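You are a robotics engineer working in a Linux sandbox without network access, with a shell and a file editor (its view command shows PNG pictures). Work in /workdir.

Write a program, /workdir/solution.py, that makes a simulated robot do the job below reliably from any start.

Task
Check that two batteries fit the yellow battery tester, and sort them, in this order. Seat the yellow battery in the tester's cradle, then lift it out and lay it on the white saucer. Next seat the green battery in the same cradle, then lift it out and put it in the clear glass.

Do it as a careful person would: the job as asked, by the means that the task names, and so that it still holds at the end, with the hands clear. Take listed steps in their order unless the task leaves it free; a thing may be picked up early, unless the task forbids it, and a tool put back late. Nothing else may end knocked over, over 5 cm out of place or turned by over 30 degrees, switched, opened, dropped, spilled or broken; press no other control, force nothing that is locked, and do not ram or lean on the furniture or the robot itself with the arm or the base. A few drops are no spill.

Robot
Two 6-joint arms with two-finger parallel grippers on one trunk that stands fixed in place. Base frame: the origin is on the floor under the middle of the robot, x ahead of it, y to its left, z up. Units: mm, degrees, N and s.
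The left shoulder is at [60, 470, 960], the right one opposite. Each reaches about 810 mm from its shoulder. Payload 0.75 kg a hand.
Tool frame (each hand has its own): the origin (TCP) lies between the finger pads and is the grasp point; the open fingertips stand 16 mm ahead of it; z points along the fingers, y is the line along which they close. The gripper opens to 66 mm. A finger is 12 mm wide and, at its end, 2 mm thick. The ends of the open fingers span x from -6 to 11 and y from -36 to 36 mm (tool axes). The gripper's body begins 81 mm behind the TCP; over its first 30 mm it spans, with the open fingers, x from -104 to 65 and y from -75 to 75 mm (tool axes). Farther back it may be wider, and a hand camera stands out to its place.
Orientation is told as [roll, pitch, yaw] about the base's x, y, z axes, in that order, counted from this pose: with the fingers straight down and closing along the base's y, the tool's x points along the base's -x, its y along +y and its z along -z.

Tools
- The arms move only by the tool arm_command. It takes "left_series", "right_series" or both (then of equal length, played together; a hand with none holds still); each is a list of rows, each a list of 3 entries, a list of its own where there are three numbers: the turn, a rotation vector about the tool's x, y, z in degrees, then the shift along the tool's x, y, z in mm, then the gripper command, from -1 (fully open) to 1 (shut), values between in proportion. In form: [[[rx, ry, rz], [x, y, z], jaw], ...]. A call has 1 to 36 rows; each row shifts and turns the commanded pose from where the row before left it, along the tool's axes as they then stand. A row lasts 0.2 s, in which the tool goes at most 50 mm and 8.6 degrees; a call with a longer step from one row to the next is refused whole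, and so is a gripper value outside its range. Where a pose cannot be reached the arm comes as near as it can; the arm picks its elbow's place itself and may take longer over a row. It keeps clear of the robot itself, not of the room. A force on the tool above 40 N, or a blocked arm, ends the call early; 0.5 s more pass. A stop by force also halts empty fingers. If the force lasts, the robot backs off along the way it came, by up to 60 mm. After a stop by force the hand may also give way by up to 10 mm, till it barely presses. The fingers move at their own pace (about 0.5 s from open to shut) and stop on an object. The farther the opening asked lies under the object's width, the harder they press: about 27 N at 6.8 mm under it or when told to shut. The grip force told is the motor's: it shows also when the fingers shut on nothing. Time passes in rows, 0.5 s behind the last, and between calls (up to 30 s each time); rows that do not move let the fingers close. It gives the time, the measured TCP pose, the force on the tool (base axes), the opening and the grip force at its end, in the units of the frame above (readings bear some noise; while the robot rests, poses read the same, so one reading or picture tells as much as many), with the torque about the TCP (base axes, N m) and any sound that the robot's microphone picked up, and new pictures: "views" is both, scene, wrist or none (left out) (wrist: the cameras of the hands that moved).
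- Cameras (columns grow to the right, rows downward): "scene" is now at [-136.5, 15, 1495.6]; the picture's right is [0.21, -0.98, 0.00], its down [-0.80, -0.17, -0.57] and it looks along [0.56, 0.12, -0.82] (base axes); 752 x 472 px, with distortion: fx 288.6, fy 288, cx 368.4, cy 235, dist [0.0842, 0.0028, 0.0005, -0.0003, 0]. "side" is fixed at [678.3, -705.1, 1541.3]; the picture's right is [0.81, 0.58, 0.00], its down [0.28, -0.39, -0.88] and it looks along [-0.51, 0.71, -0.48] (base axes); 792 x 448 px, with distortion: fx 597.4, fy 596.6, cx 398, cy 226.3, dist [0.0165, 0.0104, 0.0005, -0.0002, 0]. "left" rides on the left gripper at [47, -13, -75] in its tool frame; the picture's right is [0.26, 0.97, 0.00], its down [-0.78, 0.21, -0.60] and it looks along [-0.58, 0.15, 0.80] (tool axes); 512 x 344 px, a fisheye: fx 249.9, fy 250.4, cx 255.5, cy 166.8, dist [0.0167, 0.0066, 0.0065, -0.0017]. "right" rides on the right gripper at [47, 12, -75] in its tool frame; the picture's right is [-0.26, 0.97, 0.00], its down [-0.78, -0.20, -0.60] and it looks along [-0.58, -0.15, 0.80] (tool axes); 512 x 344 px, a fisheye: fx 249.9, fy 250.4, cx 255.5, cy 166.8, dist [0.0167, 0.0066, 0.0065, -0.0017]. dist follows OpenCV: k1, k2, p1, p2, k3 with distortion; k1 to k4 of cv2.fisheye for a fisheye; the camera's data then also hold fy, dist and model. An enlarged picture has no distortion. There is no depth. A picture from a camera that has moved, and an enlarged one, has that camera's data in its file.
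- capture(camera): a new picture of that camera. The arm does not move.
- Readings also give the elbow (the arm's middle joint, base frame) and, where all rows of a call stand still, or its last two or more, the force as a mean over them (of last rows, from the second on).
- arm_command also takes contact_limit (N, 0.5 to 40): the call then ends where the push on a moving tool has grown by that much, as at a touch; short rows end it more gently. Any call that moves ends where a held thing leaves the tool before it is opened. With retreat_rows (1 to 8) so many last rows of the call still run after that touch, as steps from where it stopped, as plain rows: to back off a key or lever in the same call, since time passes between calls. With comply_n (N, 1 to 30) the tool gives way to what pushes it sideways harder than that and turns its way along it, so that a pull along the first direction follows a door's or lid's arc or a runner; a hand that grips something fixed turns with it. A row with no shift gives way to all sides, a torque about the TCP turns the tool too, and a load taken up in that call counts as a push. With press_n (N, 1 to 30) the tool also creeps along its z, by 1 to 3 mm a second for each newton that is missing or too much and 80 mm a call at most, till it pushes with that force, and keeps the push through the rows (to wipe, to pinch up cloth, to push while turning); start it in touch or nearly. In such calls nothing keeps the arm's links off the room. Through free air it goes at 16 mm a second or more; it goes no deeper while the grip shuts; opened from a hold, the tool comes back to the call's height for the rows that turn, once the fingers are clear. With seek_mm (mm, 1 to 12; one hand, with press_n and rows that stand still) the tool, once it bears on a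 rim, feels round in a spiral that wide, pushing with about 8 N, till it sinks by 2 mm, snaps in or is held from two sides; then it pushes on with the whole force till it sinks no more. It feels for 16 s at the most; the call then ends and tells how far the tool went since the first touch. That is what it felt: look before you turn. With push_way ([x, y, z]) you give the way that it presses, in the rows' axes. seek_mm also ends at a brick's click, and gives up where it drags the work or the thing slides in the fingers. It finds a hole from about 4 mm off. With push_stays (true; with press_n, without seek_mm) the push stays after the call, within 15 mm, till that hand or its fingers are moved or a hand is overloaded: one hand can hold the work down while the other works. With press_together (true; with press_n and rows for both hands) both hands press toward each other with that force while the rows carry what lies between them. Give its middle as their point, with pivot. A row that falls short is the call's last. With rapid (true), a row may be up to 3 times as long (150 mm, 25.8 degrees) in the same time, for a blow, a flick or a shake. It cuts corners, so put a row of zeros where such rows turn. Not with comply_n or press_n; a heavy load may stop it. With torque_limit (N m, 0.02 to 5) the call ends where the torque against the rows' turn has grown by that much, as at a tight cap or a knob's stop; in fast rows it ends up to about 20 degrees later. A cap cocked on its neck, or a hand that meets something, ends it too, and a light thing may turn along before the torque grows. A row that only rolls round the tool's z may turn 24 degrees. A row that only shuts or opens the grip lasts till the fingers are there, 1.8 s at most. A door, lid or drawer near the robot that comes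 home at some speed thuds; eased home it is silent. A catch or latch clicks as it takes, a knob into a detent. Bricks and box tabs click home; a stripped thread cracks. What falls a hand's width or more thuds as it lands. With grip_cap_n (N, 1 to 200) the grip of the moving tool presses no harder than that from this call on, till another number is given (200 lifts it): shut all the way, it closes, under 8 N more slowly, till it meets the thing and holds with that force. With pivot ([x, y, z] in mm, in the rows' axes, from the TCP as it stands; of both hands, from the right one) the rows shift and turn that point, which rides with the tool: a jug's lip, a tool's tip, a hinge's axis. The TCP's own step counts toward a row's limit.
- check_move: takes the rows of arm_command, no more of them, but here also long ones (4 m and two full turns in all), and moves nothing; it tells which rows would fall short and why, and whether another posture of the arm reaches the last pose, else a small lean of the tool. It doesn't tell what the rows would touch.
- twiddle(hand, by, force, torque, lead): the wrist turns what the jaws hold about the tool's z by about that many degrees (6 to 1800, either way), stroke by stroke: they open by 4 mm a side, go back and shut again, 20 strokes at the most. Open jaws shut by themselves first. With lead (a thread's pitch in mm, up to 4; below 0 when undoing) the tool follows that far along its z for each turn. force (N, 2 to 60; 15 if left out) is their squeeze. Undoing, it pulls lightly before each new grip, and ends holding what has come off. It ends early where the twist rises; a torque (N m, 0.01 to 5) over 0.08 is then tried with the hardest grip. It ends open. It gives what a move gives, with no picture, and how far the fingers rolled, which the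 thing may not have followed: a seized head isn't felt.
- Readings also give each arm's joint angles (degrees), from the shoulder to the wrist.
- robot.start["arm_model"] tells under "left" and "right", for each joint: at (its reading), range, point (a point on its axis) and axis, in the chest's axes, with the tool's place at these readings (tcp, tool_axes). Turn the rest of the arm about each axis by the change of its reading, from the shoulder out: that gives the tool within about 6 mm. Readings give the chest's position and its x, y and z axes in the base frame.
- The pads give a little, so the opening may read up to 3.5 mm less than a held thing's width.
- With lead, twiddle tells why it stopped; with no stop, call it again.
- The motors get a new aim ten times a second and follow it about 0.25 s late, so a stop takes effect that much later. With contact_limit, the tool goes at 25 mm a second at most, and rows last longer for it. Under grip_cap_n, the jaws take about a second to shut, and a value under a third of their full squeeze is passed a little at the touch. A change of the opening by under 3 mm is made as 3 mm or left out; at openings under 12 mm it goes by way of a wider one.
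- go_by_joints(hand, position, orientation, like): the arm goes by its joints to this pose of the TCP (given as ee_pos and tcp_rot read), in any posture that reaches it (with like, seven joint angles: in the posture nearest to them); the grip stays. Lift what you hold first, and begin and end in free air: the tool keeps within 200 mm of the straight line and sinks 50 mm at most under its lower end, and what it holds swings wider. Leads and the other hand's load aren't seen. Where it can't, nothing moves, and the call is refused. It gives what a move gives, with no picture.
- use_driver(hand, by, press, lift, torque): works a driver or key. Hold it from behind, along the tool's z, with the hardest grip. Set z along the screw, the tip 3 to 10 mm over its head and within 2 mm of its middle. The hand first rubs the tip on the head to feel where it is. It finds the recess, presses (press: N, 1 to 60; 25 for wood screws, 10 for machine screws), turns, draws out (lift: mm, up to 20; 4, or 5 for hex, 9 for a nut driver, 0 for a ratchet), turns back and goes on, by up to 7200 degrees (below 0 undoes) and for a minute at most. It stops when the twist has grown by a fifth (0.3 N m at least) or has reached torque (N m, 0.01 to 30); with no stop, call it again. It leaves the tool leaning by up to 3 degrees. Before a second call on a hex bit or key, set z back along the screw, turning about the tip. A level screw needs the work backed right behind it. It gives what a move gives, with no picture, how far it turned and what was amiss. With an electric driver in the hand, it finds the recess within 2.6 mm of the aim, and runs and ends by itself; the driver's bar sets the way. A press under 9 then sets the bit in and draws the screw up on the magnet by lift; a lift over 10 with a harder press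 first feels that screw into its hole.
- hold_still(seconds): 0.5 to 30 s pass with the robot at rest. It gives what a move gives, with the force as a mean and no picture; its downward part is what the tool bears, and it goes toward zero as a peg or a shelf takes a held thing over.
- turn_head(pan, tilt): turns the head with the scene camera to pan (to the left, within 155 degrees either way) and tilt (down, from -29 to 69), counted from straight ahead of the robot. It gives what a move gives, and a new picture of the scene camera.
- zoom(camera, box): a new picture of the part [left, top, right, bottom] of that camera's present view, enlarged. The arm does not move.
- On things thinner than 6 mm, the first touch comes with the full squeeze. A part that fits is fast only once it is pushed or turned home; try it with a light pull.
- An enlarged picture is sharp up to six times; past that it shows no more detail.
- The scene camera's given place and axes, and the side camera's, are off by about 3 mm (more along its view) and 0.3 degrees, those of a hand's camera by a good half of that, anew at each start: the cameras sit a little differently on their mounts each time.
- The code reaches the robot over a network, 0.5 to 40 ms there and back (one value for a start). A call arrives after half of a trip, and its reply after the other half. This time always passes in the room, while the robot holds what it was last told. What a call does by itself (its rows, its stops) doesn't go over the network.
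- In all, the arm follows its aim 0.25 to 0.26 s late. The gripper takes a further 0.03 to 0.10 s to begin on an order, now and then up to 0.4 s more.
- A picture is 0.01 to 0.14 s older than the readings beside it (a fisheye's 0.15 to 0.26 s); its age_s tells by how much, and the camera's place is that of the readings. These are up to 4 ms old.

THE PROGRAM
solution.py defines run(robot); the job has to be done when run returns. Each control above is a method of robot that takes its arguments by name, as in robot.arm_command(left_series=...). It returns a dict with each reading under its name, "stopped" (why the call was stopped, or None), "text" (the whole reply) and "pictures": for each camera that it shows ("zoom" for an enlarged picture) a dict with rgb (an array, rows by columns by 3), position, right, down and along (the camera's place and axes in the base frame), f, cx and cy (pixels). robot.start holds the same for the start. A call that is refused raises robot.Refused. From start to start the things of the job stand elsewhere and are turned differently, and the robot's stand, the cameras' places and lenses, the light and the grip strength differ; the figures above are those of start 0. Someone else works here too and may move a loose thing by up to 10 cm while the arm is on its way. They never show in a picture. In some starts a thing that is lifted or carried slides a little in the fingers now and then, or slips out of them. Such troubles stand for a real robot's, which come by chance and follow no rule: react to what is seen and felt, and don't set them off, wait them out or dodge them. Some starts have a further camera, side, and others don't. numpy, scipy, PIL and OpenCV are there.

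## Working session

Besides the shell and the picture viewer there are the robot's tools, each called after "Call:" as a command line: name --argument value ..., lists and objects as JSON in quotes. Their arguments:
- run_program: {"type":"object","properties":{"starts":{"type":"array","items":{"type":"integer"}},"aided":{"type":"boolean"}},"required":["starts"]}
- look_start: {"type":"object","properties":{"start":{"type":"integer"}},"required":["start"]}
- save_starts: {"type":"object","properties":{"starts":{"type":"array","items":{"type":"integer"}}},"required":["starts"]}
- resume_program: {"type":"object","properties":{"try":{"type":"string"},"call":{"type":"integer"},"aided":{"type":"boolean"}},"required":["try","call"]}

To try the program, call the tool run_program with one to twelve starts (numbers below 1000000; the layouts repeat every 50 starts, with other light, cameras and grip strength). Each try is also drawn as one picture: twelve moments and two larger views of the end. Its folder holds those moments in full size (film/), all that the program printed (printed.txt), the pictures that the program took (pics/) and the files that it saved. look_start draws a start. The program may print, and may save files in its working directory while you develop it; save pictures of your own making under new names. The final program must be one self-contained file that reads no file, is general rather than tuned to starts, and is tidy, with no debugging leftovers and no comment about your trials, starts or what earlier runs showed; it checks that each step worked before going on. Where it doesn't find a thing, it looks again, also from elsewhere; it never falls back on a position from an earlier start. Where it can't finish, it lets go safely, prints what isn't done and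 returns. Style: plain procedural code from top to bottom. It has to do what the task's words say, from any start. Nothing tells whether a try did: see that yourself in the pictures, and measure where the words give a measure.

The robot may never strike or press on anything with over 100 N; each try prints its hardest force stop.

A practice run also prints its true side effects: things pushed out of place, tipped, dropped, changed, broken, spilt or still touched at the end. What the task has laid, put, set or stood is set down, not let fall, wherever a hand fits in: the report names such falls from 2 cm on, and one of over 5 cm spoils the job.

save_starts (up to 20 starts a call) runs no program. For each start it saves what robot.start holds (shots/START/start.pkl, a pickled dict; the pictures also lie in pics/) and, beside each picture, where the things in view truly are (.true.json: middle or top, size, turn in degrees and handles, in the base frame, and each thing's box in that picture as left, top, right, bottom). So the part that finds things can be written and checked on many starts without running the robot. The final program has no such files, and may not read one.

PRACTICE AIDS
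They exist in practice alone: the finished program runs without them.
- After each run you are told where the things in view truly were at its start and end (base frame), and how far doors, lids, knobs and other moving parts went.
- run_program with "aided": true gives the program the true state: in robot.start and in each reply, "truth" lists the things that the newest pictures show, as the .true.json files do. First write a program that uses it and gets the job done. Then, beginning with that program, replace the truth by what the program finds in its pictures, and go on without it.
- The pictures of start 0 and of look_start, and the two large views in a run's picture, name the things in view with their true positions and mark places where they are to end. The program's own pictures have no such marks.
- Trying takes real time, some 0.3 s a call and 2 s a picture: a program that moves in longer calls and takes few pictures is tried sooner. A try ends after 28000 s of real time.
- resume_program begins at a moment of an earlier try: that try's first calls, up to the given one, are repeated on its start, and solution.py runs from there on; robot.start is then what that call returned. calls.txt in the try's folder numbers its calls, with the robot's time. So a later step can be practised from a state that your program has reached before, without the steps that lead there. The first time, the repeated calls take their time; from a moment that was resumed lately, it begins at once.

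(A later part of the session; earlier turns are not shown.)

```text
truly, at the end (base frame, mm): rechargeable battery middle [355.0, -160.0, 892.0], turned -151.0 degrees; battery tester cradle top [357.0, 99.0, 898.0], turned 0.0 degrees; saucer middle [358.0, -166.0, 889.0], turned -129.0 degrees; rechargeable battery middle [408.0, 257.0, 897.0], turned 85.0 degrees; water glass middle [408.0, 257.0, 926.0], turned -131.0 degrees; encoder enter key middle [404.0, 393.0, 917.0], slid to -0.0 (shut 0.0, open 2.0); encoder zero key middle [404.0, 418.0, 917.0], slid to -0.0 (shut 0.0, open 2.0); encoder nine key middle [427.0, 393.0, 917.0], slid to -0.0 (shut 0.0, open 2.0); encoder clear key middle [404.0, 443.0, 917.0], slid to -0.0 (shut 0.0, open 2.0); encoder eight key middle [427.0, 418.0, 917.0], slid to -0.0 (shut 0.0, open 2.0); encoder six key middle [450.0, 393.0, 917.0], slid to -0.0 (shut 0.0, open 2.0); encoder seven key middle [427.0, 443.0, 917.0], slid to -0.0 (shut 0.0, open 2.0); encoder five key middle [450.0, 418.0, 917.0], slid to -0.0 (shut 0.0, open 2.0); returned key card middle [278.0, 410.0, 880.0], turned -98.0 degrees; encoder three key middle [473.0, 393.0, 917.0], slid to -0.0 (shut 0.0, open 2.0); encoder four key middle [450.0, 443.0, 917.0], slid to -0.0 (shut 0.0, open 2.0)
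truly, parts that move: encoder enter key slides from 0 (shut) to 2 (open) mm: -0 at the start, -0 to -0 on the way, -0 at the end; encoder zero key slides from 0 (shut) to 2 (open) mm: -0 at the start, -0 to -0 on the way, -0 at the end; encoder nine key slides from 0 (shut) to 2 (open) mm: -0 at the start, -0 to -0 on the way, -0 at the end; encoder eight key slides from 0 (shut) to 2 (open) mm: -0 at the start, -0 to -0 on the way, -0 at the end; encoder clear key slides from 0 (shut) to 2 (open) mm: -0 at the start, -0 to -0 on the way, -0 at the end; encoder six key slides from 0 (shut) to 2 (open) mm: -0 at the start, -0 to -0 on the way, -0 at the end; encoder seven key slides from 0 (shut) to 2 (open) mm: -0 at the start, -0 to -0 on the way, -0 at the end; encoder five key slides from 0 (shut) to 2 (open) mm: -0 at the start, -0 to -0 on the way, -0 at the end
Trying again: the yellow battery was not where it had been seen
Trying again: the green battery slipped out of the fingers
Done

start 3737: the program ran to its end; ended at 146 s after 129 calls; force stops 0; side effects: none; picture: runs/020_start3737/film.png
truly, at the start (base frame, mm): rechargeable battery middle [324.0, 179.0, 887.0], turned -47.0 degrees; battery tester cradle top [402.0, 150.0, 898.0], turned 0.0 degrees; saucer middle [462.0, -122.0, 889.0], turned -60.0 degrees; rechargeable battery middle [345.0, 253.0, 887.0], turned -91.0 degrees; water glass middle [453.0, 252.0, 926.0], turned 79.0 degrees; encoder enter key middle [454.0, 443.0, 917.0], slid to -0.0 (shut 0.0, open 2.0); returned key card middle [328.0, 460.0, 880.0], turned -98.0 degrees; encoder zero key middle [454.0, 468.0, 917.0], slid to -0.0 (shut 0.0, open 2.0); encoder nine key middle [477.0, 443.0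, 917.0], slid to -0.0 (shut 0.0, open 2.0); battery test button middle [442.0, 150.0, 900.0], slid to -0.0 (shut 0.0, open 2.0); battery tester middle [440.0, 150.0, 893.0], turned -90.0 degrees; encoder eight key middle [477.0, 468.0, 917.0], slid to -0.0 (shut 0.0, open 2.0); encoder six key middle [500.0, 443.0, 917.0], slid to -0.0 (shut 0.0, open 2.0); encoder clear key middle [454.0, 493.0, 917.0], slid to -0.0 (shut 0.0, open 2.0); encoder five key middle [500.0, 468.0, 917.0], slid to -0.0 (shut 0.0, open 2.0); encoder seven key middle [477.0, 493.0, 917.0], slid to -0.0 (shut 0.0, open 2.0)
truly, at the end (base frame, mm): rechargeable battery middle [455.0, -113.0, 892.0], turned -150.0 degrees; battery tester cradle top [399.0, 150.0, 898.0], turned 0.0 degrees; saucer middle [462.0, -121.0, 889.0], turned -60.0 degrees; rechargeable battery middle [453.0, 252.0, 900.0], turned -63.0 degrees; water glass middle [453.0, 252.0, 926.0], turned 79.0 degrees; encoder enter key middle [454.0, 443.0, 917.0], slid to -0.0 (shut 0.0, open 2.0); returned key card middle [328.0, 460.0, 880.0], turned -98.0 degrees; encoder zero key middle [454.0, 468.0, 917.0], slid to -0.0 (shut 0.0, open 2.0); encoder nine key middle [477.0, 443.0, 917.0], slid to -0.0 (shut 0.0, open 2.0); encoder clear key middle [454.0, 493.0, 917.0], slid to -0.0 (shut 0.0, open 2.0); encoder eight key middle [477.0, 468.0, 917.0], slid to -0.0 (shut 0.0, open 2.0); encoder six key middle [500.0, 443.0, 917.0], slid to -0.0 (shut 0.0, open 2.0); encoder seven key middle [477.0, 493.0, 917.0], slid to -0.0 (shut 0.0, open 2.0); encoder five key middle [500.0, 468.0, 917.0], slid to -0.0 (shut 0.0, open 2.0); encoder three key middle [523.0, 443.0, 917.0], slid to -0.0 (shut 0.0, open 2.0); encoder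 four key middle [500.0, 493.0, 917.0], slid to -0.0 (shut 0.0, open 2.0)
truly, parts that move: encoder enter key slides from 0 (shut) to 2 (open) mm: -0 at the start, -0 to -0 on the way, -0 at the end; encoder zero key slides from 0 (shut) to 2 (open) mm: -0 at the start, -0 to -0 on the way, -0 at the end; encoder nine key slides from 0 (shut) to 2 (open) mm: -0 at the start, -0 to -0 on the way, -0 at the end; battery test button slides from 0 (shut) to 2 (open) mm: -0 at the start, -0 to -0 on the way, -0 at the end; encoder eight key slides from 0 (shut) to 2 (open) mm: -0 at the start, -0 to -0 on the way, -0 at the end; encoder six key slides from 0 (shut) to 2 (open) mm: -0 at the start, -0 to -0 on the way, -0 at the end; encoder clear key slides from 0 (shut) to 2 (open) mm: -0 at the start, -0 to -0 on the way, -0 at the end; encoder five key slides from 0 (shut) to 2 (open) mm: -0 at the start, -0 to -0 on the way, -0 at the end
Done

start 3814: the program ran to its end; ended at 161 s after 127 calls; force stops 0; side effects: none; picture: runs/020_start3814/film.png
truly, at the start (base frame, mm): rechargeable battery middle [397.0, 114.0, 887.0], turned -13.0 degrees; battery tester cradle top [352.0, 200.0, 898.0], turned 0.0 degrees; saucer middle [271.0, -62.0, 889.0], turned -102.0 degrees; rechargeable battery middle [384.0, 316.0, 887.0], turned 26.0 degrees; water glass middle [386.0, 408.0, 926.0], turned -104.0 degrees; encoder enter key middle [404.0, 493.0, 917.0], slid to -0.0 (shut 0.0, open 2.0); encoder nine key middle [427.0, 493.0, 917.0], slid to -0.0 (shut 0.0, open 2.0); encoder zero key middle [404.0, 518.0, 917.0], slid to -0.0 (shut 0.0, open 2.0); encoder six key middle [450.0, 493.0, 917.0], slid to -0.0 (shut 0.0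, open 2.0); encoder eight key middle [427.0, 518.0, 917.0], slid to -0.0 (shut 0.0, open 2.0); battery test button middle [392.0, 200.0, 900.0], slid to -0.0 (shut 0.0, open 2.0); returned key card middle [278.0, 510.0, 880.0], turned -98.0 degrees; encoder clear key middle [404.0, 543.0, 917.0], slid to -0.0 (shut 0.0, open 2.0); battery tester middle [390.0, 200.0, 893.0], turned -90.0 degrees; encoder five key middle [450.0, 518.0, 917.0], slid to -0.0 (shut 0.0, open 2.0); encoder three key middle [473.0, 493.0, 917.0], slid to -0.0 (shut 0.0, open 2.0)
truly, at the end (base frame, mm): rechargeable battery middle [272.0, -61.0, 892.0], turned 20.0 degrees; battery tester cradle top [352.0, 200.0, 898.0], turned 0.0 degrees; saucer middle [271.0, -62.0, 889.0], turned -102.0 degrees; rechargeable battery middle [386.0, 408.0, 898.0], turned 141.0 degrees; water glass middle [386.0, 407.0, 926.0], turned -102.0 degrees; encoder enter key middle [404.0, 493.0, 917.0], slid to -0.0 (shut 0.0, open 2.0); encoder nine key middle [427.0, 493.0, 917.0], slid to -0.0 (shut 0.0, open 2.0); encoder zero key middle [404.0, 518.0, 917.0], slid to -0.0 (shut 0.0, open 2.0); encoder six key middle [450.0, 493.0, 917.0], slid to -0.0 (shut 0.0, open 2.0); battery test button middle [392.0, 201.0, 900.0], slid to -0.0 (shut 0.0, open 2.0); encoder eight key middle [427.0, 518.0, 917.0], slid to -0.0 (shut 0.0, open 2.0); returned key card middle [278.0, 510.0, 880.0], turned -98.0 degrees; encoder clear key middle [404.0, 543.0, 917.0], slid to -0.0 (shut 0.0, open 2.0); battery tester middle [390.0, 201.0, 893.0], turned -90.0 degrees; encoder three key middle [473.0, 493.0, 917.0], slid to -0.0 (shut 0.0, open 2.0); encoder five key middle [450.0, 518.0, 917.0], slid to -0.0 (shut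 0.0, open 2.0)
truly, parts that move: encoder enter key slides from 0 (shut) to 2 (open) mm: -0 at the start, -0 to -0 on the way, -0 at the end; encoder nine key slides from 0 (shut) to 2 (open) mm: -0 at the start, -0 to -0 on the way, -0 at the end; encoder zero key slides from 0 (shut) to 2 (open) mm: -0 at the start, -0 to -0 on the way, -0 at the end; encoder six key slides from 0 (shut) to 2 (open) mm: -0 at the start, -0 to -0 on the way, -0 at the end; encoder eight key slides from 0 (shut) to 2 (open) mm: -0 at the start, -0 to -0 on the way, -0 at the end; battery test button slides from 0 (shut) to 2 (open) mm: -0 at the start, -0 to -0 on the way, -0 at the end; encoder clear key slides from 0 (shut) to 2 (open) mm: -0 at the start, -0 to -0 on the way, -0 at the end; encoder five key slides from 0 (shut) to 2 (open) mm: -0 at the start, -0 to -0 on the way, -0 at the end
Done

start 3918: the program ran to its end; ended at 162 s after 133 calls; force stops 0; side effects: none; picture: runs/020_start3918/film.png
truly, at the start (base frame, mm): rechargeable battery middle [304.0, 193.0, 887.0], turned -14.0 degrees; battery tester cradle top [402.0, 150.0, 898.0], turned 0.0 degrees; saucer middle [439.0, -77.0, 889.0], turned -126.0 degrees; rechargeable battery middle [270.0, 270.0, 887.0], turned -72.0 degrees; water glass middle [444.0, 317.0, 926.0], turned -175.0 degrees; battery test button middle [442.0, 150.0, 900.0], slid to -0.0 (shut 0.0, open 2.0); encoder enter key middle [454.0, 443.0, 917.0], slid to -0.0 (shut 0.0, open 2.0); returned key card middle [328.0, 460.0, 880.0], turned -98.0 degrees; battery tester middle [440.0, 150.0, 893.0], turned -90.0 degrees; encoder nine key middle [477.0, 443.0, 917.0], slid to -0.0 (shut 0.0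, open 2.0); encoder zero key middle [454.0, 468.0, 917.0], slid to -0.0 (shut 0.0, open 2.0); encoder eight key middle [477.0, 468.0, 917.0], slid to -0.0 (shut 0.0, open 2.0); encoder six key middle [500.0, 443.0, 917.0], slid to -0.0 (shut 0.0, open 2.0); encoder clear key middle [454.0, 493.0, 917.0], slid to -0.0 (shut 0.0, open 2.0); encoder five key middle [500.0, 468.0, 917.0], slid to -0.0 (shut 0.0, open 2.0); encoder seven key middle [477.0, 493.0, 917.0], slid to -0.0 (shut 0.0, open 2.0)
truly, at the end (base frame, mm): rechargeable battery middle [432.0, -69.0, 892.0], turned 39.0 degrees; battery tester cradle top [404.0, 149.0, 898.0], turned -1.0 degrees; saucer middle [439.0, -77.0, 889.0], turned -126.0 degrees; rechargeable battery middle [444.0, 317.0, 898.0], turned -91.0 degrees; water glass middle [444.0, 317.0, 926.0], turned -175.0 degrees; returned key card middle [328.0, 460.0, 880.0], turned -98.0 degrees; encoder enter key middle [454.0, 443.0, 917.0], slid to -0.0 (shut 0.0, open 2.0); encoder zero key middle [454.0, 468.0, 917.0], slid to -0.0 (shut 0.0, open 2.0); encoder nine key middle [477.0, 443.0, 917.0], slid to -0.0 (shut 0.0, open 2.0); encoder clear key middle [454.0, 493.0, 917.0], slid to -0.0 (shut 0.0, open 2.0); encoder eight key middle [477.0, 468.0, 917.0], slid to -0.0 (shut 0.0, open 2.0); encoder six key middle [500.0, 443.0, 917.0], slid to -0.0 (shut 0.0, open 2.0); encoder seven key middle [477.0, 493.0, 917.0], slid to -0.0 (shut 0.0, open 2.0); encoder five key middle [500.0, 468.0, 917.0], slid to -0.0 (shut 0.0, open 2.0); encoder three key middle [523.0, 443.0, 917.0], slid to -0.0 (shut 0.0, open 2.0); encoder four key middle [500.0, 493.0, 917.0], slid to -0.0 (shut 0.0, open 2.0)
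truly, parts that move: battery test button slides from 0 (shut) to 2 (open) mm: -0 at the start, -0 to -0 on the way, -0 at the end; encoder enter key slides from 0 (shut) to 2 (open) mm: -0 at the start, -0 to -0 on the way, -0 at the end; encoder nine key slides from 0 (shut) to 2 (open) mm: -0 at the start, -0 to -0 on the way, -0 at the end; encoder zero key slides from 0 (shut) to 2 (open) mm: -0 at the start, -0 to -0 on the way, -0 at the end; encoder eight key slides from 0 (shut) to 2 (open) mm: -0 at the start, -0 to -0 on the way, -0 at the end; encoder six key slides from 0 (shut) to 2 (open) mm: -0 at the start, -0 to -0 on the way, -0 at the end; encoder clear key slides from 0 (shut) to 2 (open) mm: -0 at the start, -0 to -0 on the way, -0 at the end; encoder five key slides from 0 (shut) to 2 (open) mm: -0 at the start, -0 to -0 on the way, -0 at the end
Trying again: the green battery slipped out of the fingers
Done

start 4023: the program ran to its end; ended at 169 s after 132 calls; force stops 0; side effects: none; picture: runs/020_start4023/film.png
truly, at the start (base frame, mm): rechargeable battery middle [250.0, 43.0, 887.0], turned -109.0 degrees; battery tester cradle top [352.0, 150.0, 898.0], turned 0.0 degrees; saucer middle [292.0, -132.0, 889.0], turned -16.0 degrees; rechargeable battery middle [329.0, 377.0, 887.0], turned 120.0 degrees; water glass middle [446.0, 339.0, 926.0], turned -176.0 degrees; encoder enter key middle [404.0, 443.0, 917.0], slid to -0.0 (shut 0.0, open 2.0); encoder zero key middle [404.0, 468.0, 917.0], slid to -0.0 (shut 0.0, open 2.0); encoder nine key middle [427.0, 443.0, 917.0], slid to -0.0 (shut 0.0, open 2.0); encoder clear key middle [404.0, 493.0, 917.0], slid to -0.0 (shut 0.0, open 2.0);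 encoder eight key middle [427.0, 468.0, 917.0], slid to -0.0 (shut 0.0, open 2.0); returned key card middle [278.0, 460.0, 880.0], turned -98.0 degrees; encoder six key middle [450.0, 443.0, 917.0], slid to -0.0 (shut 0.0, open 2.0); encoder seven key middle [427.0, 493.0, 917.0], slid to -0.0 (shut 0.0, open 2.0); encoder five key middle [450.0, 468.0, 917.0], slid to -0.0 (shut 0.0, open 2.0); encoder four key middle [450.0, 493.0, 917.0], slid to -0.0 (shut 0.0, open 2.0); encoder three key middle [473.0, 443.0, 917.0], slid to -0.0 (shut 0.0, open 2.0)
truly, at the end (base frame, mm): rechargeable battery middle [291.0, -132.0, 892.0], turned -160.0 degrees; battery tester cradle top [357.0, 149.0, 898.0], turned 0.0 degrees; saucer middle [292.0, -132.0, 889.0], turned -17.0 degrees; rechargeable battery middle [447.0, 339.0, 900.0], turned 70.0 degrees; water glass middle [446.0, 339.0, 926.0], turned -176.0 degrees; encoder enter key middle [404.0, 443.0, 917.0], slid to -0.0 (shut 0.0, open 2.0); encoder nine key middle [427.0, 443.0, 917.0], slid to -0.0 (shut 0.0, open 2.0); encoder zero key middle [404.0, 468.0, 917.0], slid to -0.0 (shut 0.0, open 2.0); encoder eight key middle [427.0, 468.0, 917.0], slid to -0.0 (shut 0.0, open 2.0); encoder six key middle [450.0, 443.0, 917.0], slid to -0.0 (shut 0.0, open 2.0); encoder clear key middle [404.0, 493.0, 917.0], slid to -0.0 (shut 0.0, open 2.0); returned key card middle [278.0, 460.0, 880.0], turned -98.0 degrees; encoder five key middle [450.0, 468.0, 917.0], slid to -0.0 (shut 0.0, open 2.0); encoder seven key middle [427.0, 493.0, 917.0], slid to -0.0 (shut 0.0, open 2.0); encoder three key middle [473.0, 443.0, 917.0], slid to -0.0 (shut 0.0, open 2.0); encoder four key middle [450.0, 493.0, 917.0], slid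 to -0.0 (shut 0.0, open 2.0)
truly, parts that move: encoder enter key slides from 0 (shut) to 2 (open) mm: -0 at the start, -0 to -0 on the way, -0 at the end; encoder zero key slides from 0 (shut) to 2 (open) mm: -0 at the start, -0 to -0 on the way, -0 at the end; encoder nine key slides from 0 (shut) to 2 (open) mm: -0 at the start, -0 to -0 on the way, -0 at the end; encoder clear key slides from 0 (shut) to 2 (open) mm: -0 at the start, -0 to -0 on the way, -0 at the end; encoder eight key slides from 0 (shut) to 2 (open) mm: -0 at the start, -0 to -0 on the way, -0 at the end; encoder six key slides from 0 (shut) to 2 (open) mm: -0 at the start, -0 to -0 on the way, -0 at the end; encoder seven key slides from 0 (shut) to 2 (open) mm: -0 at the start, -0 to -0 on the way, -0 at the end; encoder five key slides from 0 (shut) to 2 (open) mm: -0 at the start, -0 to -0 on the way, -0 at the end
Done

start 4134: the program ran to its end; ended at 168 s after 128 calls; force stops 0; side effects: none; picture: runs/020_start4134/film.png
truly, at the start (base frame, mm): rechargeable battery middle [383.0, 14.0, 887.0], turned -108.0 degrees; battery tester cradle top [402.0, 100.0, 898.0], turned 0.0 degrees; saucer middle [326.0, -133.0, 889.0], turned 154.0 degrees; rechargeable battery middle [314.0, 110.0, 887.0], turned 180.0 degrees; water glass middle [425.0, 275.0, 926.0], turned 148.0 degrees; battery test button middle [442.0, 100.0, 900.0], slid to -0.0 (shut 0.0, open 2.0); battery tester middle [440.0, 100.0, 893.0], turned -90.0 degrees; returned key card middle [328.0, 410.0, 880.0], turned -98.0 degrees; encoder enter key middle [454.0, 393.0, 917.0], slid to -0.0 (shut 0.0, open 2.0); encoder nine key middle [477.0, 393.0, 917.0], slid to -0.0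 (shut 0.0, open 2.0); encoder zero key middle [454.0, 418.0, 917.0], slid to -0.0 (shut 0.0, open 2.0); encoder six key middle [500.0, 393.0, 917.0], slid to -0.0 (shut 0.0, open 2.0); encoder eight key middle [477.0, 418.0, 917.0], slid to -0.0 (shut 0.0, open 2.0); encoder clear key middle [454.0, 443.0, 917.0], slid to -0.0 (shut 0.0, open 2.0); encoder five key middle [500.0, 418.0, 917.0], slid to -0.0 (shut 0.0, open 2.0); encoder three key middle [523.0, 393.0, 917.0], slid to -0.0 (shut 0.0, open 2.0)
truly, at the end (base frame, mm): rechargeable battery middle [322.0, -121.0, 892.0], turned -151.0 degrees; battery tester cradle top [403.0, 100.0, 898.0], turned 0.0 degrees; saucer middle [326.0, -133.0, 889.0], turned 155.0 degrees; rechargeable battery middle [425.0, 275.0, 903.0], turned -93.0 degrees; water glass middle [425.0, 276.0, 926.0], turned 148.0 degrees; encoder enter key middle [454.0, 393.0, 917.0], slid to -0.0 (shut 0.0, open 2.0); returned key card middle [328.0, 410.0, 880.0], turned -98.0 degrees; encoder zero key middle [454.0, 418.0, 917.0], slid to -0.0 (shut 0.0, open 2.0); encoder nine key middle [477.0, 393.0, 917.0], slid to -0.0 (shut 0.0, open 2.0); encoder clear key middle [454.0, 443.0, 917.0], slid to -0.0 (shut 0.0, open 2.0); encoder eight key middle [477.0, 418.0, 917.0], slid to -0.0 (shut 0.0, open 2.0); encoder seven key middle [477.0, 443.0, 917.0], slid to -0.0 (shut 0.0, open 2.0); encoder six key middle [500.0, 393.0, 917.0], slid to -0.0 (shut 0.0, open 2.0); encoder five key middle [500.0, 418.0, 917.0], slid to -0.0 (shut 0.0, open 2.0); encoder four key middle [500.0, 443.0, 917.0], slid to -0.0 (shut 0.0, open 2.0); encoder three key middle [523.0, 393.0, 917.0], slid to -0.0 (shut 0.0, open 2.0)
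truly, parts that move: battery test button slides from 0 (shut) to 2 (open) mm: -0 at the start, -0 to -0 on the way, -0 at the end; encoder enter key slides from 0 (shut) to 2 (open) mm: -0 at the start, -0 to -0 on the way, -0 at the end; encoder nine key slides from 0 (shut) to 2 (open) mm: -0 at the start, -0 to -0 on the way, -0 at the end; encoder zero key slides from 0 (shut) to 2 (open) mm: -0 at the start, -0 to -0 on the way, -0 at the end; encoder six key slides from 0 (shut) to 2 (open) mm: -0 at the start, -0 to -0 on the way, -0 at the end; encoder eight key slides from 0 (shut) to 2 (open) mm: -0 at the start, -0 to -0 on the way, -0 at the end; encoder clear key slides from 0 (shut) to 2 (open) mm: -0 at the start, -0 to -0 on the way, -0 at the end; encoder five key slides from 0 (shut) to 2 (open) mm: -0 at the start, -0 to -0 on the way, -0 at the end
Done
```

```bash
cd /workdir && for r in 020_start3027; do echo == $r; cat runs/$r/log.txt | grep -n -B22 -A26 '!! call' | cut -c1-330; done
```

```text
== 020_start3027
77-  go [396.9 102.3 916.8] miss [-0.4  0.   0.6] tilt [-1.3 -1.3 -0.1] F 15 c49
78-    J want [-0.01  1.41  0.    0.1  -0.29 -0.12] off [ 0.01 -0.56  0.33 -0.06  0.16  0.01] lag [ 0.13  0.97  0.18  0.22 -0.22 -0.01] el 72 gap 22.8
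79-  go [396.9 102.3 903.9] miss [ 1.  -1.2 -3.1] tilt [-0.6 -0.6  0. ] F 7 c50
80-  gap 0 -> 12.8 F 33.3
81-    J want [ 0.   -3.44  0.   -0.    0.48 -0.  ] off [ 0.01  0.59  0.22  0.05  0.23 -0.09] lag [ 0.12 -1.82  0.29  0.07 -0.04 -0.04] el 72 gap 12.8
82-  go [395.6 103.3 937. ] miss [ 1.3 -1.   6.5] tilt [-1.2 -1.5  0.1] F 24 c52
83-  M29 scene saucer ok share 1.00 chi 0 d [ 1.1 -0.5 -1.2 -0.3 -0.  -0.1] at [ 392.7 -192.3  880. ] err 
84-  M30 scene glass ok share 0.64 chi 1 d [ 4.6  1.9 -4.6 -0.1 -0.   0. ] at [475.8 260.3 880. ] err 
85->> lay_on_saucer ['left', 'yellow battery'] call 54
86-  choose left [ 32. -63. -71.] [ 63.6  55.5  40.6  -0.4  39.  -86.3] reach 586
87->> travel ['left'] call 54
88-    J want [-0.   -0.36 -1.34  0.    1.7  -0.  ] off [ 0.01 -0.09  0.84 -0.01 -0.24  0.03] lag [ 0.12 -1.73 -0.68  0.13  0.2  -0.16] el 72 gap 12.8
89-  go [394.4 104.3 940.5] miss [ 2.  -2.1  3.6] tilt [ 0.3  0.4 -0. ] F 10 c55
90-    J want [ 15.74  24.93 -32.42  -0.28 -37.48 -44.67] off [ 0.19  0.85 -1.65 -0.43  1.19  0.19] lag [ 0.1  -0.38  0.97  0.44 -1.39 -0.47] el 38 gap 12.8
91-  M31 left saucer ok share 0.90 chi 3 d [ 3.2  0.  -1.8 -0.3  0.2 -0.2] at [ 393.5 -193.6  880. ] err [-1.7 -0.2  0.1  3.   3.1 -2.6]
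92-    J want [-0.42  2.55  0.    0.5  -0.51 -0.49] off [-0.1  -0.25  0.97  0.57 -1.11 -0.78] lag [-0.1  -0.13  0.35  0.08 -0.28  0.31] el 39 gap 12.8
93-  go [ 388.8 -182.   909.7] miss [-0.   0.2  1.5] tilt [-0.2 -0.3  0.3] F 27 c58
94-    J want [ 0.1   0.7   0.   -0.58 -0.17  0.79] off [-0.1  -0.02 -0.03 -0.08  0.24  0.16] lag [ 0.3  -0.11  0.73 -0.04 -0.53  0.46] el 39 gap 12.8
95-  go [ 388.8 -182.   899.7] miss [-1.1 -1.2  0.2] tilt [ 0.5  0.2 -0.2] F 6 c59
96->> let_go ['left', 'yellow battery', 20.5] call 59
97-   RELEASE mid [ 389.6 -182.6  898.1] low 890.5 axis [87. 49. -3.] toolz [ 32. -63. -71.]
98-  gap 20.5 -> 20.6 F 0.0
99:  !! call 61 72.2 stopped in row 9 (left hand): the force on the tool passed its limit at 40 N (the readings are from after the stop); the commanded pose is now the measured one ['stops so far: 1, the hardest at 40 N', 'stopped in row 9 (left hand): the force on the tool passed its limit at 40 N (the readings are from after t
100-Trying again: stopped in row 9 (left hand): the force on the tool passed its limit at 40 N (the readings are from after the stop); the commanded pose is now the measured one
101->> recover ['left', 1] call 61
102->> sort_battery ['left', 'yellow battery', 'saucer'] call 61
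103-  M32 scene saucer ok share 0.77 chi 0 d [-0.4  0.3  0.5 -0.2  0.1 -0. ] at [ 393.5 -193.4  880. ] err 
104-  M33 scene tester FAIL share 0.09 chi 0 d [ 1.6 -0.2 -0.2 -0.   0.  -0.9] at [396.5 102.2 898.1] err 
105->> search ['scene', 'tester'] call 63
106-  M34 scene yellow battery FAIL share 0.00 chi 0 d [ 0.  0.  0. -0.  0.  0.] at [ 389.6 -182.6  891.9] err 
107-  M35 left yellow battery ok share 0.69 chi 10 d [ -4.3 -21.1  -3.    0.2   1.   -1.8] at [ 397.5 -202.   891.9] err [-1.8 -0.4  0.1  2.7  3.2 -2.8]
108->> sort_battery ['left', 'green battery', 'glass'] call 66
109-  M36 scene tester FAIL share 0.07 chi 18 d [-25.9 -18.    0.2   0.   -0.   -0.2] at [396.5 102.5 898.1] err 
110-  M37 left tester FAIL share 0.07 chi 18 d [-25.9 -18.    0.2   0.   -0.   -0.2] at [396.5 102.5 898.1] err [-1.8 -0.4  0.1  2.7  3.2 -2.8]
111->> search ['scene', 'tester'] call 68
112->> search ['left', 'tester'] call 69
113->> travel ['left'] call 70
114:  !! call 71 83.0 None ['stops so far: 1, the hardest at 40 N'] [308.8, 99.6, 1083.9] 20.7 [9.9, -19.4, 7.3]
115-    J want [ -8.26 -37.08  25.5    0.75  57.57  51.5 ] off [ 0.12 -1.91  1.7   0.48 -1.19  0.34] lag [-0.11 -0.4  -0.65 -0.32  1.06  0.12] el 66 gap 20.7
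116-  M38 scene tester ok share 0.90 chi 0 d [ 2.5 -0.1 -0.5 -0.  -0.  -0.5] at [398.5 102.4 898.1] err 
117-  M39 scene green battery ok share 0.78 chi 0 d [-0.4  0.4  0.7 -0.  -0.2  0. ] at [285.7 199.  886.9] err 
118-  M40 scene glass ok share 0.71 chi 0 d [ 3.2  1.4 -3.5 -0.1  0.   0. ] at [474.8 259.8 880. ] err 
119->> pick ['left', 'green battery', 0] call 74
120-  choose left [   0.    0. -100.] [ 50.7   7.1 113.4  -0.1  59.4 -58.6] reach 380
121:  !! call 75 85.0 None ['stops so far: 1, the hardest at 40 N'] [309.5, 100.5, 1084.0] 26.7 [8.7, -14.6, 3.8]
122-  gap 27.0 -> 26.7 F 0.0
123->> travel ['left'] call 75
124:  !! call 76 89.2 None ['stops so far: 1, the hardest at 40 N'] [290.9, 182.9, 939.7] 26.7 [9.6, -11.8, -0.9]
125-    J want [ -4.47 -14.    47.74  -0.53 -37.56 -24.04] off [-0.11  0.08 -0.57  0.15  0.21 -0.54] lag [-0.   -0.48 -0.08 -0.67  0.45  0.36] el 113 gap 26.7
126-  M41 left fingers ok share 0.99 chi 0 d [-0.   0.1 -0.1  0.1 -0.   0.1] at  err [-1.8 -0.4  0.1  2.7  3.2 -2.9]
127-  M42 left green battery ok share 0.84 chi 4 d [-1.6 -2.1 -2.6 -0.3 -0.2 -1. ] at [285.7 198.9 886.9] err [-1.8 -0.7  0.1  2.8  3.8 -2.7]
128:  !! call 78 91.9 None ['stops so far: 1, the hardest at 40 N'] [288.6, 182.7, 903.7] 26.7 [-4.2, 4.7, 2.6]
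129-    J want [ 0.18  5.16  0.   -0.24 -0.79 -0.  ] off [ 0.21  0.44  0.07  0.03 -0.04  0.43] lag [ 0.09  1.28 -0.51 -0.7   0.49  0.08] el 113 gap 26.7
130-  go [285.7 198.7 898. ] miss [1.5 0.3 3.1] tilt [-0.1 -0.1 -0.2] F 7 c78
131-  M43 left fingers ok share 0.93 chi 0 d [0.  0.  0.  0.1 0.1 0. ] at  err [-1.8 -0.7  0.1  2.8  3.8 -2.7]
132-  M44 left green battery ok share 0.72 chi 4 d [-1.  -0.1 -0.  -0.1 -0.2 -0.4] at [285.5 198.5 886.9] err [-1.9 -0.7  0.1  3.   3.7 -2.6]
133:  !! call 80 94.1 None ['stops so far: 1, the hardest at 40 N'] [289.4, 182.5, 896.2] 26.5 [-5.3, 3.5, 4.8]
134-    J want [-0.01  1.39  0.   -0.26 -0.69 -0.37] off [-0.1  -0.25  0.06  0.29  0.05 -0.23] lag [ 0.05  1.53 -0.5  -0.99  0.44  0.31] el 113 gap 26.5
135-  go [285.5 198.4 886. ] miss [ 0.5 -0.1 -1.3] tilt [ 0.5 -0.  -0. ] F 8 c80
136:  !! call 81 95.9 None ['stops so far: 1, the hardest at 40 N'] [290.6, 181.8, 896.3] 12.6 [-0.3, 1.2, 4.8]
137-  gap 0 -> 12.6 F 32.6
138:  !! call 82 98.0 None ['stops so far: 1, the hardest at 40 N'] [292.0, 183.3, 926.7] 12.6 [3.7, -4.7, -6.4]
139-    J want [-0.   -4.84  0.    0.    1.15  0.  ] off [-0.15  0.09 -0.04 -0.32  0.17  0.26] lag [ 0.09 -0.77 -0.4  -0.57  0.67  0.2 ] el 113 gap 12.6
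140-  go [286.3 197.8 917.3] miss [-1.6 -1.1  0.6] tilt [-3.1 -1.5 -0.3] F 9 c82
141-  M45 scene tester ok share 0.92 chi 1 d [ 1.5  0.1 -1.6  0.  -0.1  0. ] at [398.4 101.9 898.1] err 
142-  M46 scene glass FAIL share 0.12 chi 0 d [-0.6  0.  -0.3  0.   0.  -0. ] at [474.6 259.5 880. ] err 
143->> search ['scene', 'glass'] call 84
144->> seat ['left', 'green battery'] call 85
145-  choose left [   0.   -0. -100.] [ 47.7  32.   70.   -0.   78.  -42.1] reach 528
146->> travel ['left'] call 85
147:  !! call 86 102.0 None ['stops so far: 1, the hardest at 40 N'] [356.7, 83.7, 934.1] 12.6 [-12.4, 17.0, -3.7]
148-    J want [  1.3   22.44 -35.25   0.25  16.12  20.87] off [-0.1   0.42 -0.06 -0.11 -0.    0.09] lag [ 0.19  1.01 -0.72 -0.47  0.67  0.41] el 77 gap 12.6
149-  M47 left tester ok share 0.92 chi 15 d [-0.5  2.6  4.5  0.3  0.   0.1] at [398.2 102.1 898.2] err [-1.9 -0.3  0.3  3.1  3.1 -2.8]
150-  held moved 1.3 [ 3.9  0.  12.4] [99.9  0.   5.2]
151:  !! call 89 104.9 None ['stops so far: 1, the hardest at 40 N'] [400.9, 84.9, 935.4] 12.6 [-15.1, 17.5, -4.1]
152-    J want [ -3.26   6.35 -10.76  -2.06   5.1   -2.94] off [ 0.02 -0.17  0.24 -0.02 -0.01  0.13] lag [-0.13  1.18 -0.95 -0.65  0.68 -0.02] el 67 gap 12.6
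153-  go [398.3 101.5 923.4] miss [ 0.7 -0.6 -0.3] tilt [ 0.   0.1 -0.1] F 23 c89
154-  M48 left tester ok share 1.00 chi 2 d [-0.3  0.6  0.6  0.1  0.  -0.1] at [398.  102.1 898.2] err [-1.9 -0.2  0.3  3.2  2.9 -2.7]
155:  !! call 91 107.8 None ['stops so far: 1, the hardest at 40 N'] [401.8, 84.0, 920.9] 12.6 [-5.8, 6.7, 2.1]
156-    J want [-0.03  1.62  0.    0.01 -0.4  -0.13] off [-0.02 -0.02  0.02  0.08 -0.25  0.03] lag [ 0.07  1.2  -0.63 -0.65  0.54  0.22] el 67 gap 12.6
157-  go [398.  101.7 909. ] miss [-0.5  0.7  0. ] tilt [-0.2 -0.3 -0.1] F 9 c91
158->> let_go ['left', 'green battery', 23.0] call 91
159-   RELEASE mid [398.5 101.4 908.6] low 901.5 axis [ -1. 100.  -1.] toolz [   0.    5. -100.]
160:  !! call 92 109.8 None ['stops so far: 1, the hardest at 40 N'] [402.0, 84.1, 919.8] 22.6 [-12.1, 15.5, -0.8]
161-  gap 23.0 -> 22.6 F 0.1
162:  !! call 93 111.9 None ['stops so far: 1, the hardest at 40 N'] [401.9, 86.2, 948.4] 22.6 [4.3, -6.6, -6.6]
163-    J want [ 0.02 -3.4   0.   -0.04  0.46 -0.1 ] off [-0.15  0.18  0.06  0.02  0.36 -0.04] lag [ 0.15 -1.18 -0.66 -0.53  0.58  0.27] el 67 gap 22.6
164-  go [398.7 101.1 938. ] miss [-0.1 -1.7  2. ] tilt [-1.6 -1.8 -0.1] F 10 c93
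165->> sort_battery ['left', 'green battery', 'glass'] call 93
166-  M49 scene tester ok share 0.66 chi 0 d [-0.1 -0.1  0.2  0.1 -0.  -0. ] at [398.1 102.1 898.2] err 
167-  M50 scene green battery ok share 0.81 chi 1 d [ 1.2  0.5  3.3 -0.   0.3  0. ] at [400.7 102.9 904.9] err 
168-  M51 scene glass ok share 0.64 chi 1 d [ 4.2  1.8 -4.2 -0.  -0.   0. ] at [474.1 259.6 880. ] err 
169->> pick ['left', 'green battery', 35] call 96
170-  choose left [  0. -57. -82.] [ 34.4  17.3 101.4  40.   47.2 -79.5] reach 428
171->> travel ['left'] call 96
172:  !! call 97 116.1 None ['stops so far: 1, the hardest at 40 N'] [400.5, 117.0, 961.4] 22.6 [14.7, -12.4, -0.8]
173-    J want [-13.97 -18.2   34.21  41.58 -34.31 -35.95] off [-0.2  -0.17 -0.19  0.38  0.25 -0.76] lag [ 0.06 -1.01 -0.06 -0.83 -0.07  0.74] el 101 gap 22.6
174-  M52 left fingers ok share 0.90 chi 0 d [ 0.1 -0.1 -0.  -0.   0.   0. ] at  err [-1.8 -0.2  0.3  3.2  2.9 -2.7]
175-  M53 left tester ok share 0.82 chi 3 d [-0.5  1.   0.7  0.   0.2 -0.2] at [397.8 102.2 898.2] err [-1.8 -0.2  0.3  3.2  2.9 -2.7]
176:  !! call 99 118.7 None ['stops so far: 1, the hardest at 40 N'] [398.6, 117.5, 928.8] 22.6 [-8.8, 7.8, 0.9]
177-    J want [ 0.1   3.62  0.   -0.36  0.01 -0.89] off [-0.    0.11  0.22  0.41 -0.12 -0.36] lag [ 0.37  1.08 -0.63 -1.44  0.24  1.1 ] el 101 gap 22.6
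178-  go [397.8 120.3 921.1] miss [0.7 0.3 1.5] tilt [-0.5 -0.6 -0.1] F 12 c99
179-  M54 left fingers ok share 0.86 chi 0 d [ 0. -0. -0.  0.  0.  0.] at  err [-1.8 -0.2  0.3  3.2  2.9 -2.7]
180-  M55 left tester ok share 0.79 chi 2 d [ 0.   0.5 -0.1 -0.1  0.1 -0.1] at [397.8 102.3 898.2] err [-1.8 -0.2  0.3  3.1  2.8 -2.7]
181:  !! call 101 120.2 None ['stops so far: 1, the hardest at 40 N'] [399.1, 117.1, 929.3] 22.6 [4.7, -3.2, 0.0]
182-    J want [-0.05 -0.02  0.   -0.12 -0.13 -0.01] off [ 0.05  0.03 -0.07  0.18  0.06 -0.  ] lag [ 0.22 -0.03 -0.34 -1.62 -0.13  1.26] el 101 gap 22.6
183-  go [397.8 120.4 919.8] miss [ 0.2  1.  -0.5] tilt [-0.6 -0.7 -0.1] F 6 c101
184:  !! call 102 121.5 None ['stops so far: 1, the hardest at 40 N'] [399.3, 117.6, 928.8] 22.6 [-2.4, 1.3, -2.7]
185-    J want [-0.05 -0.05  0.   -0.26  0.05  0.1 ] off [ 0.1   0.07 -0.03 -0.19 -0.08  0.08] lag [ 0.17 -0.03 -0.38 -1.43  0.09  1.07] el 101 gap 22.6
186-  go [397.8 120.4 920.3] miss [-0.   0.4  0.6] tilt [-0.7 -0.4  0.1] F 4 c102
187:  !! call 103 123.9 None ['stops so far: 1, the hardest at 40 N'] [400.0, 117.3, 918.0] 22.4 [-5.9, 4.4, 6.5]
188-    J want [-0.12  1.72  0.    0.45 -0.16 -1.1 ] off [-0.11 -0.28  0.04  0.63 -0.1  -0.49] lag [ 0.18  1.36 -0.45 -1.86 -0.04  1.56] el 101 gap 22.4
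189-  go [397.8 120.4 906.1] miss [-0.7  0.8 -3.1] tilt [ 0.  -0.4  0.1] F 10 c103
190:  !! call 104 125.7 None ['stops so far: 1, the hardest at 40 N'] [400.5, 117.4, 918.0] 12.8 [-6.4, 5.5, 6.2]
191-  gap 0 -> 12.8 F 32.8
192:  !! call 105 127.8 None ['stops so far: 1, the hardest at 40 N'] [400.3, 118.1, 945.9] 12.8 [13.5, -10.8, -3.0]
193-    J want [ 0.03 -3.71  0.   -0.44  0.41  2.09] off [ 0.04  0.2   0.03 -0.44  0.05  0.16] lag [ 0.26 -1.04 -0.45 -1.61  0.31  1.7 ] el 101 gap 12.8
194-  go [399.  119.8 939.2] miss [ 0.  -0.6  2.5] tilt [-1.9 -1.3  0.1] F 18 c105
195-  M56 scene glass FAIL share 0.30 chi 0 d [-0.3 -0.6 -0.3 -0.1  0.   0. ] at [474.1 259.8 880. ] err 
196->> search ['scene', 'glass'] call 106
197-  M57 scene glass FAIL share 0.30 chi 0 d [ 0.4 -0.8 -0.1 -0.   0.  -0. ] at [473. 260. 880.] err 
198->> put_in_glass ['left', 'green battery'] call 108
199-  held moved 0.0 [-7.7  0.  25. ] [ 81.6   0.  -57.9]
200-  choose left [  4.  17. -98.] [ 30.4  24.1  76.7  -9.8  82.1 -73.1] reach 510
201->> travel ['left'] call 109
202:  !! call 110 131.3 None ['stops so far: 1, the hardest at 40 N'] [400.3, 119.9, 1036.1] 12.8 [0.0, -1.2, -10.1]
203-    J want [ -0.    -5.12 -11.35  -7.01  13.35  11.93] off [-0.02 -0.34  0.95 -0.27 -0.42  0.42] lag [ 0.35 -0.7  -1.71 -1.34  0.73  1.28] el 91 gap 12.8
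204-  go [ 399.   120.4 1029.4] miss [ 1.5 -2.6  3.4] tilt [-0.1  0.4 -0.6] F 10 c110
205:  !! call 111 135.5 None ['stops so far: 1, the hardest at 40 N'] [486.6, 256.2, 1041.8] 12.8 [-8.9, 4.6, -3.6]
206-    J want [ -3.9   14.58 -28.73 -42.14  36.63 -10.2 ] off [-0.28  0.36 -0.48  0.15 -0.11  0.78] lag [ 0.46  1.14 -1.23 -1.5   0.84  0.2 ] el 61 gap 12.8
207-  held moved 0.0 [-7.7  0.  25. ] [ 81.6   0.  -57.9]
208-  M58 left glass ok share 0.89 chi 1 d [ 1.9 -0.6 -0.9  0.6 -0.5 -0.1] at [475.8 259.2 879.9] err [-1.8 -0.2  0.3  3.2  2.9 -2.8]
209:  !! call 114 137.8 None ['stops so far: 1, the hardest at 40 N'] [487.0, 255.8, 1025.9] 12.8 [22.0, -12.4, 6.6]
210-    J want [ 0.27 -0.15  3.24 -0.17 -2.84 -0.28] off [-0.16  0.12 -0.13 -0.01 -0.06  0.16] lag [ 0.92 -1.18 -0.4  -1.48  0.5   0.04] el 65 gap 12.8
211-  go [ 478.6  269.9 1013.3] miss [-1.3 -0.8  0.3] tilt [-0.  -0.  -0.3] F 26 c114
212-  M59 left glass ok share 0.84 chi 0 d [-0.1 -0.2 -0.6  0.3 -0.2 -0. ] at [475.6 259.  879.9] err [-1.8 -0.2  0.3  3.2  2.9 -2.8]
213:  !! call 116 139.3 None ['stops so far: 1, the hardest at 40 N'] [485.3, 253.8, 1024.0] 12.8 [17.6, -10.0, 4.8]
214-    J want [ 0.19  0.    0.    0.01  0.23 -0.13] off [ 0.18  0.03  0.33 -0.14 -0.34  0.16] lag [ 0.74 -0.12 -1.08 -1.26  1.24  0.16] el 65 gap 12.8
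215-  go [ 478.5  269.7 1013.1] miss [0.3 0.9 1.9] tilt [0.1 0.2 0.1] F 21 c116
216:  !! call 117 143.0 None ['stops so far: 1, the hardest at 40 N'] [485.6, 253.9, 974.4] 12.8 [2.1, -2.1, 6.8]
217-    J want [-0.17  0.48  8.87  0.12 -9.37  1.48] off [ 0.1   0.09 -0.28 -0.14  0.34  0.23] lag [ 0.34  0.93 -0.12 -1.12  0.5   0.11] el 73 gap 12.8
218-  go [478.5 269.7 960.9] miss [ 0.1  0.3 -0.9] tilt [ 0.1  0.2 -0.2] F 7 c117
219-  M60 left glass ok share 0.90 chi 1 d [ 0.2  0.1 -0.4  0.4 -0.5  0.1] at [475.6 259.1 879.9] err [-1.8 -0.2  0.3  3.2  2.9 -2.8]
220:  !! call 119 145.1 None ['stops so far: 1, the hardest at 40 N'] [485.5, 254.0, 958.2] 12.8 [-8.9, 3.7, 0.5]
221-    J want [-0.17  1.95  0.    0.27 -0.    0.01] off [ 0.05 -0.19  0.27  0.   -0.26 -0.41] lag [ 0.29  1.11 -0.74 -1.12  0.96  0.37] el 74 gap 12.8
222-  go [478.5 269.7 945.9] miss [ 0.7  0.2 -0.2] tilt [1.9 0.3 0.5] F 10 c119
223->> let_go ['left', 'green battery', 18.5] call 119
224-   RELEASE mid [475.  261.3 931.4] low 908.6 axis [21. 67. 72.] toolz [  1.  18. -98.]
225:  !! call 120 146.8 None ['stops so far: 1, the hardest at 40 N'] [485.2, 254.4, 957.4] 18.5 [-12.9, 8.3, -2.0]
226-  gap 18.5 -> 18.5 F 0.0
227:  !! call 121 148.6 None ['stops so far: 1, the hardest at 40 N'] [485.3, 254.8, 971.7] 18.7 [17.4, -10.6, 1.6]
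228-    J want [ 0.06 -1.84  0.   -0.15 -0.   -0.22] off [-0.02  0.08  0.08 -0.07 -0.08 -0.15] lag [ 0.62 -1.17 -0.55 -1.26  0.85  0.22] el 74 gap 18.7
229-  go [477.4 269.9 960.4] miss [-0.5 -0.3  1.1] tilt [-1.7 -0.2  0.2] F 20 c121
230:  !! call 122 151.7 None ['stops so far: 1, the hardest at 40 N'] [483.9, 256.9, 1025.5] 18.7 [-4.3, 2.2, -8.6]
231-    J want [-0.   -0.65 -9.5  -0.   10.01 -1.69] off [-0.06 -0.35  0.8  -0.04 -0.33 -0.14] lag [ 0.52 -0.87 -1.62 -1.11  1.29  0.36] el 65 gap 18.7
232-  go [ 477.9  270.1 1014.2] miss [ 1.3 -1.5  1.3] tilt [0.1 0.1 0.2] F 10 c122
233->> sort_battery ['left', 'green battery', 'glass'] call 122
234-  M61 scene glass ok share 0.69 chi 0 d [-1.2  1.1 -0.6 -0.  -0.2  0. ] at [473.9 259.9 879.9] err 
235->> sort_battery ['left', 'yellow battery', 'saucer'] call 124
236-  M62 scene saucer ok share 1.00 chi 0 d [ 0.6 -0.3 -0.7 -0.4 -0.  -0.1] at [ 393.  -193.3  880. ] err 
237-  M63 scene tester ok share 0.90 chi 0 d [-1.2 -0.6 -0.4 -0.1 -0.   0.5] at [396.3 101.8 898.2] err 
238-  M64 scene yellow battery ok share 0.85 chi 1 d [ 2.6  3.9  1.4 -0.1 -0.4  1.7] at [ 398.6 -197.3  891.9] err 
239->> lay_aside ['left'] call 127
240->> stand_back ['left'] call 127
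241->> travel ['left'] call 127
242:  !! call 128 157.4 None ['stops so far: 1, the hardest at 40 N'] [325.3, 355.0, 1135.1] 18.7 [11.5, -6.2, 8.4]
243-    J want [ -5.24 -36.78  25.99   9.62   7.68  76.04] off [-1.43 -0.6  -0.25  0.35  0.3  -0.93] lag [ 1.75 -0.27 -0.67 -1.4   0.99  1.59] el 91 gap 18.7
244-Done: both batteries fit the tester; the yellow one is on the saucer and the green one in the glass.
```

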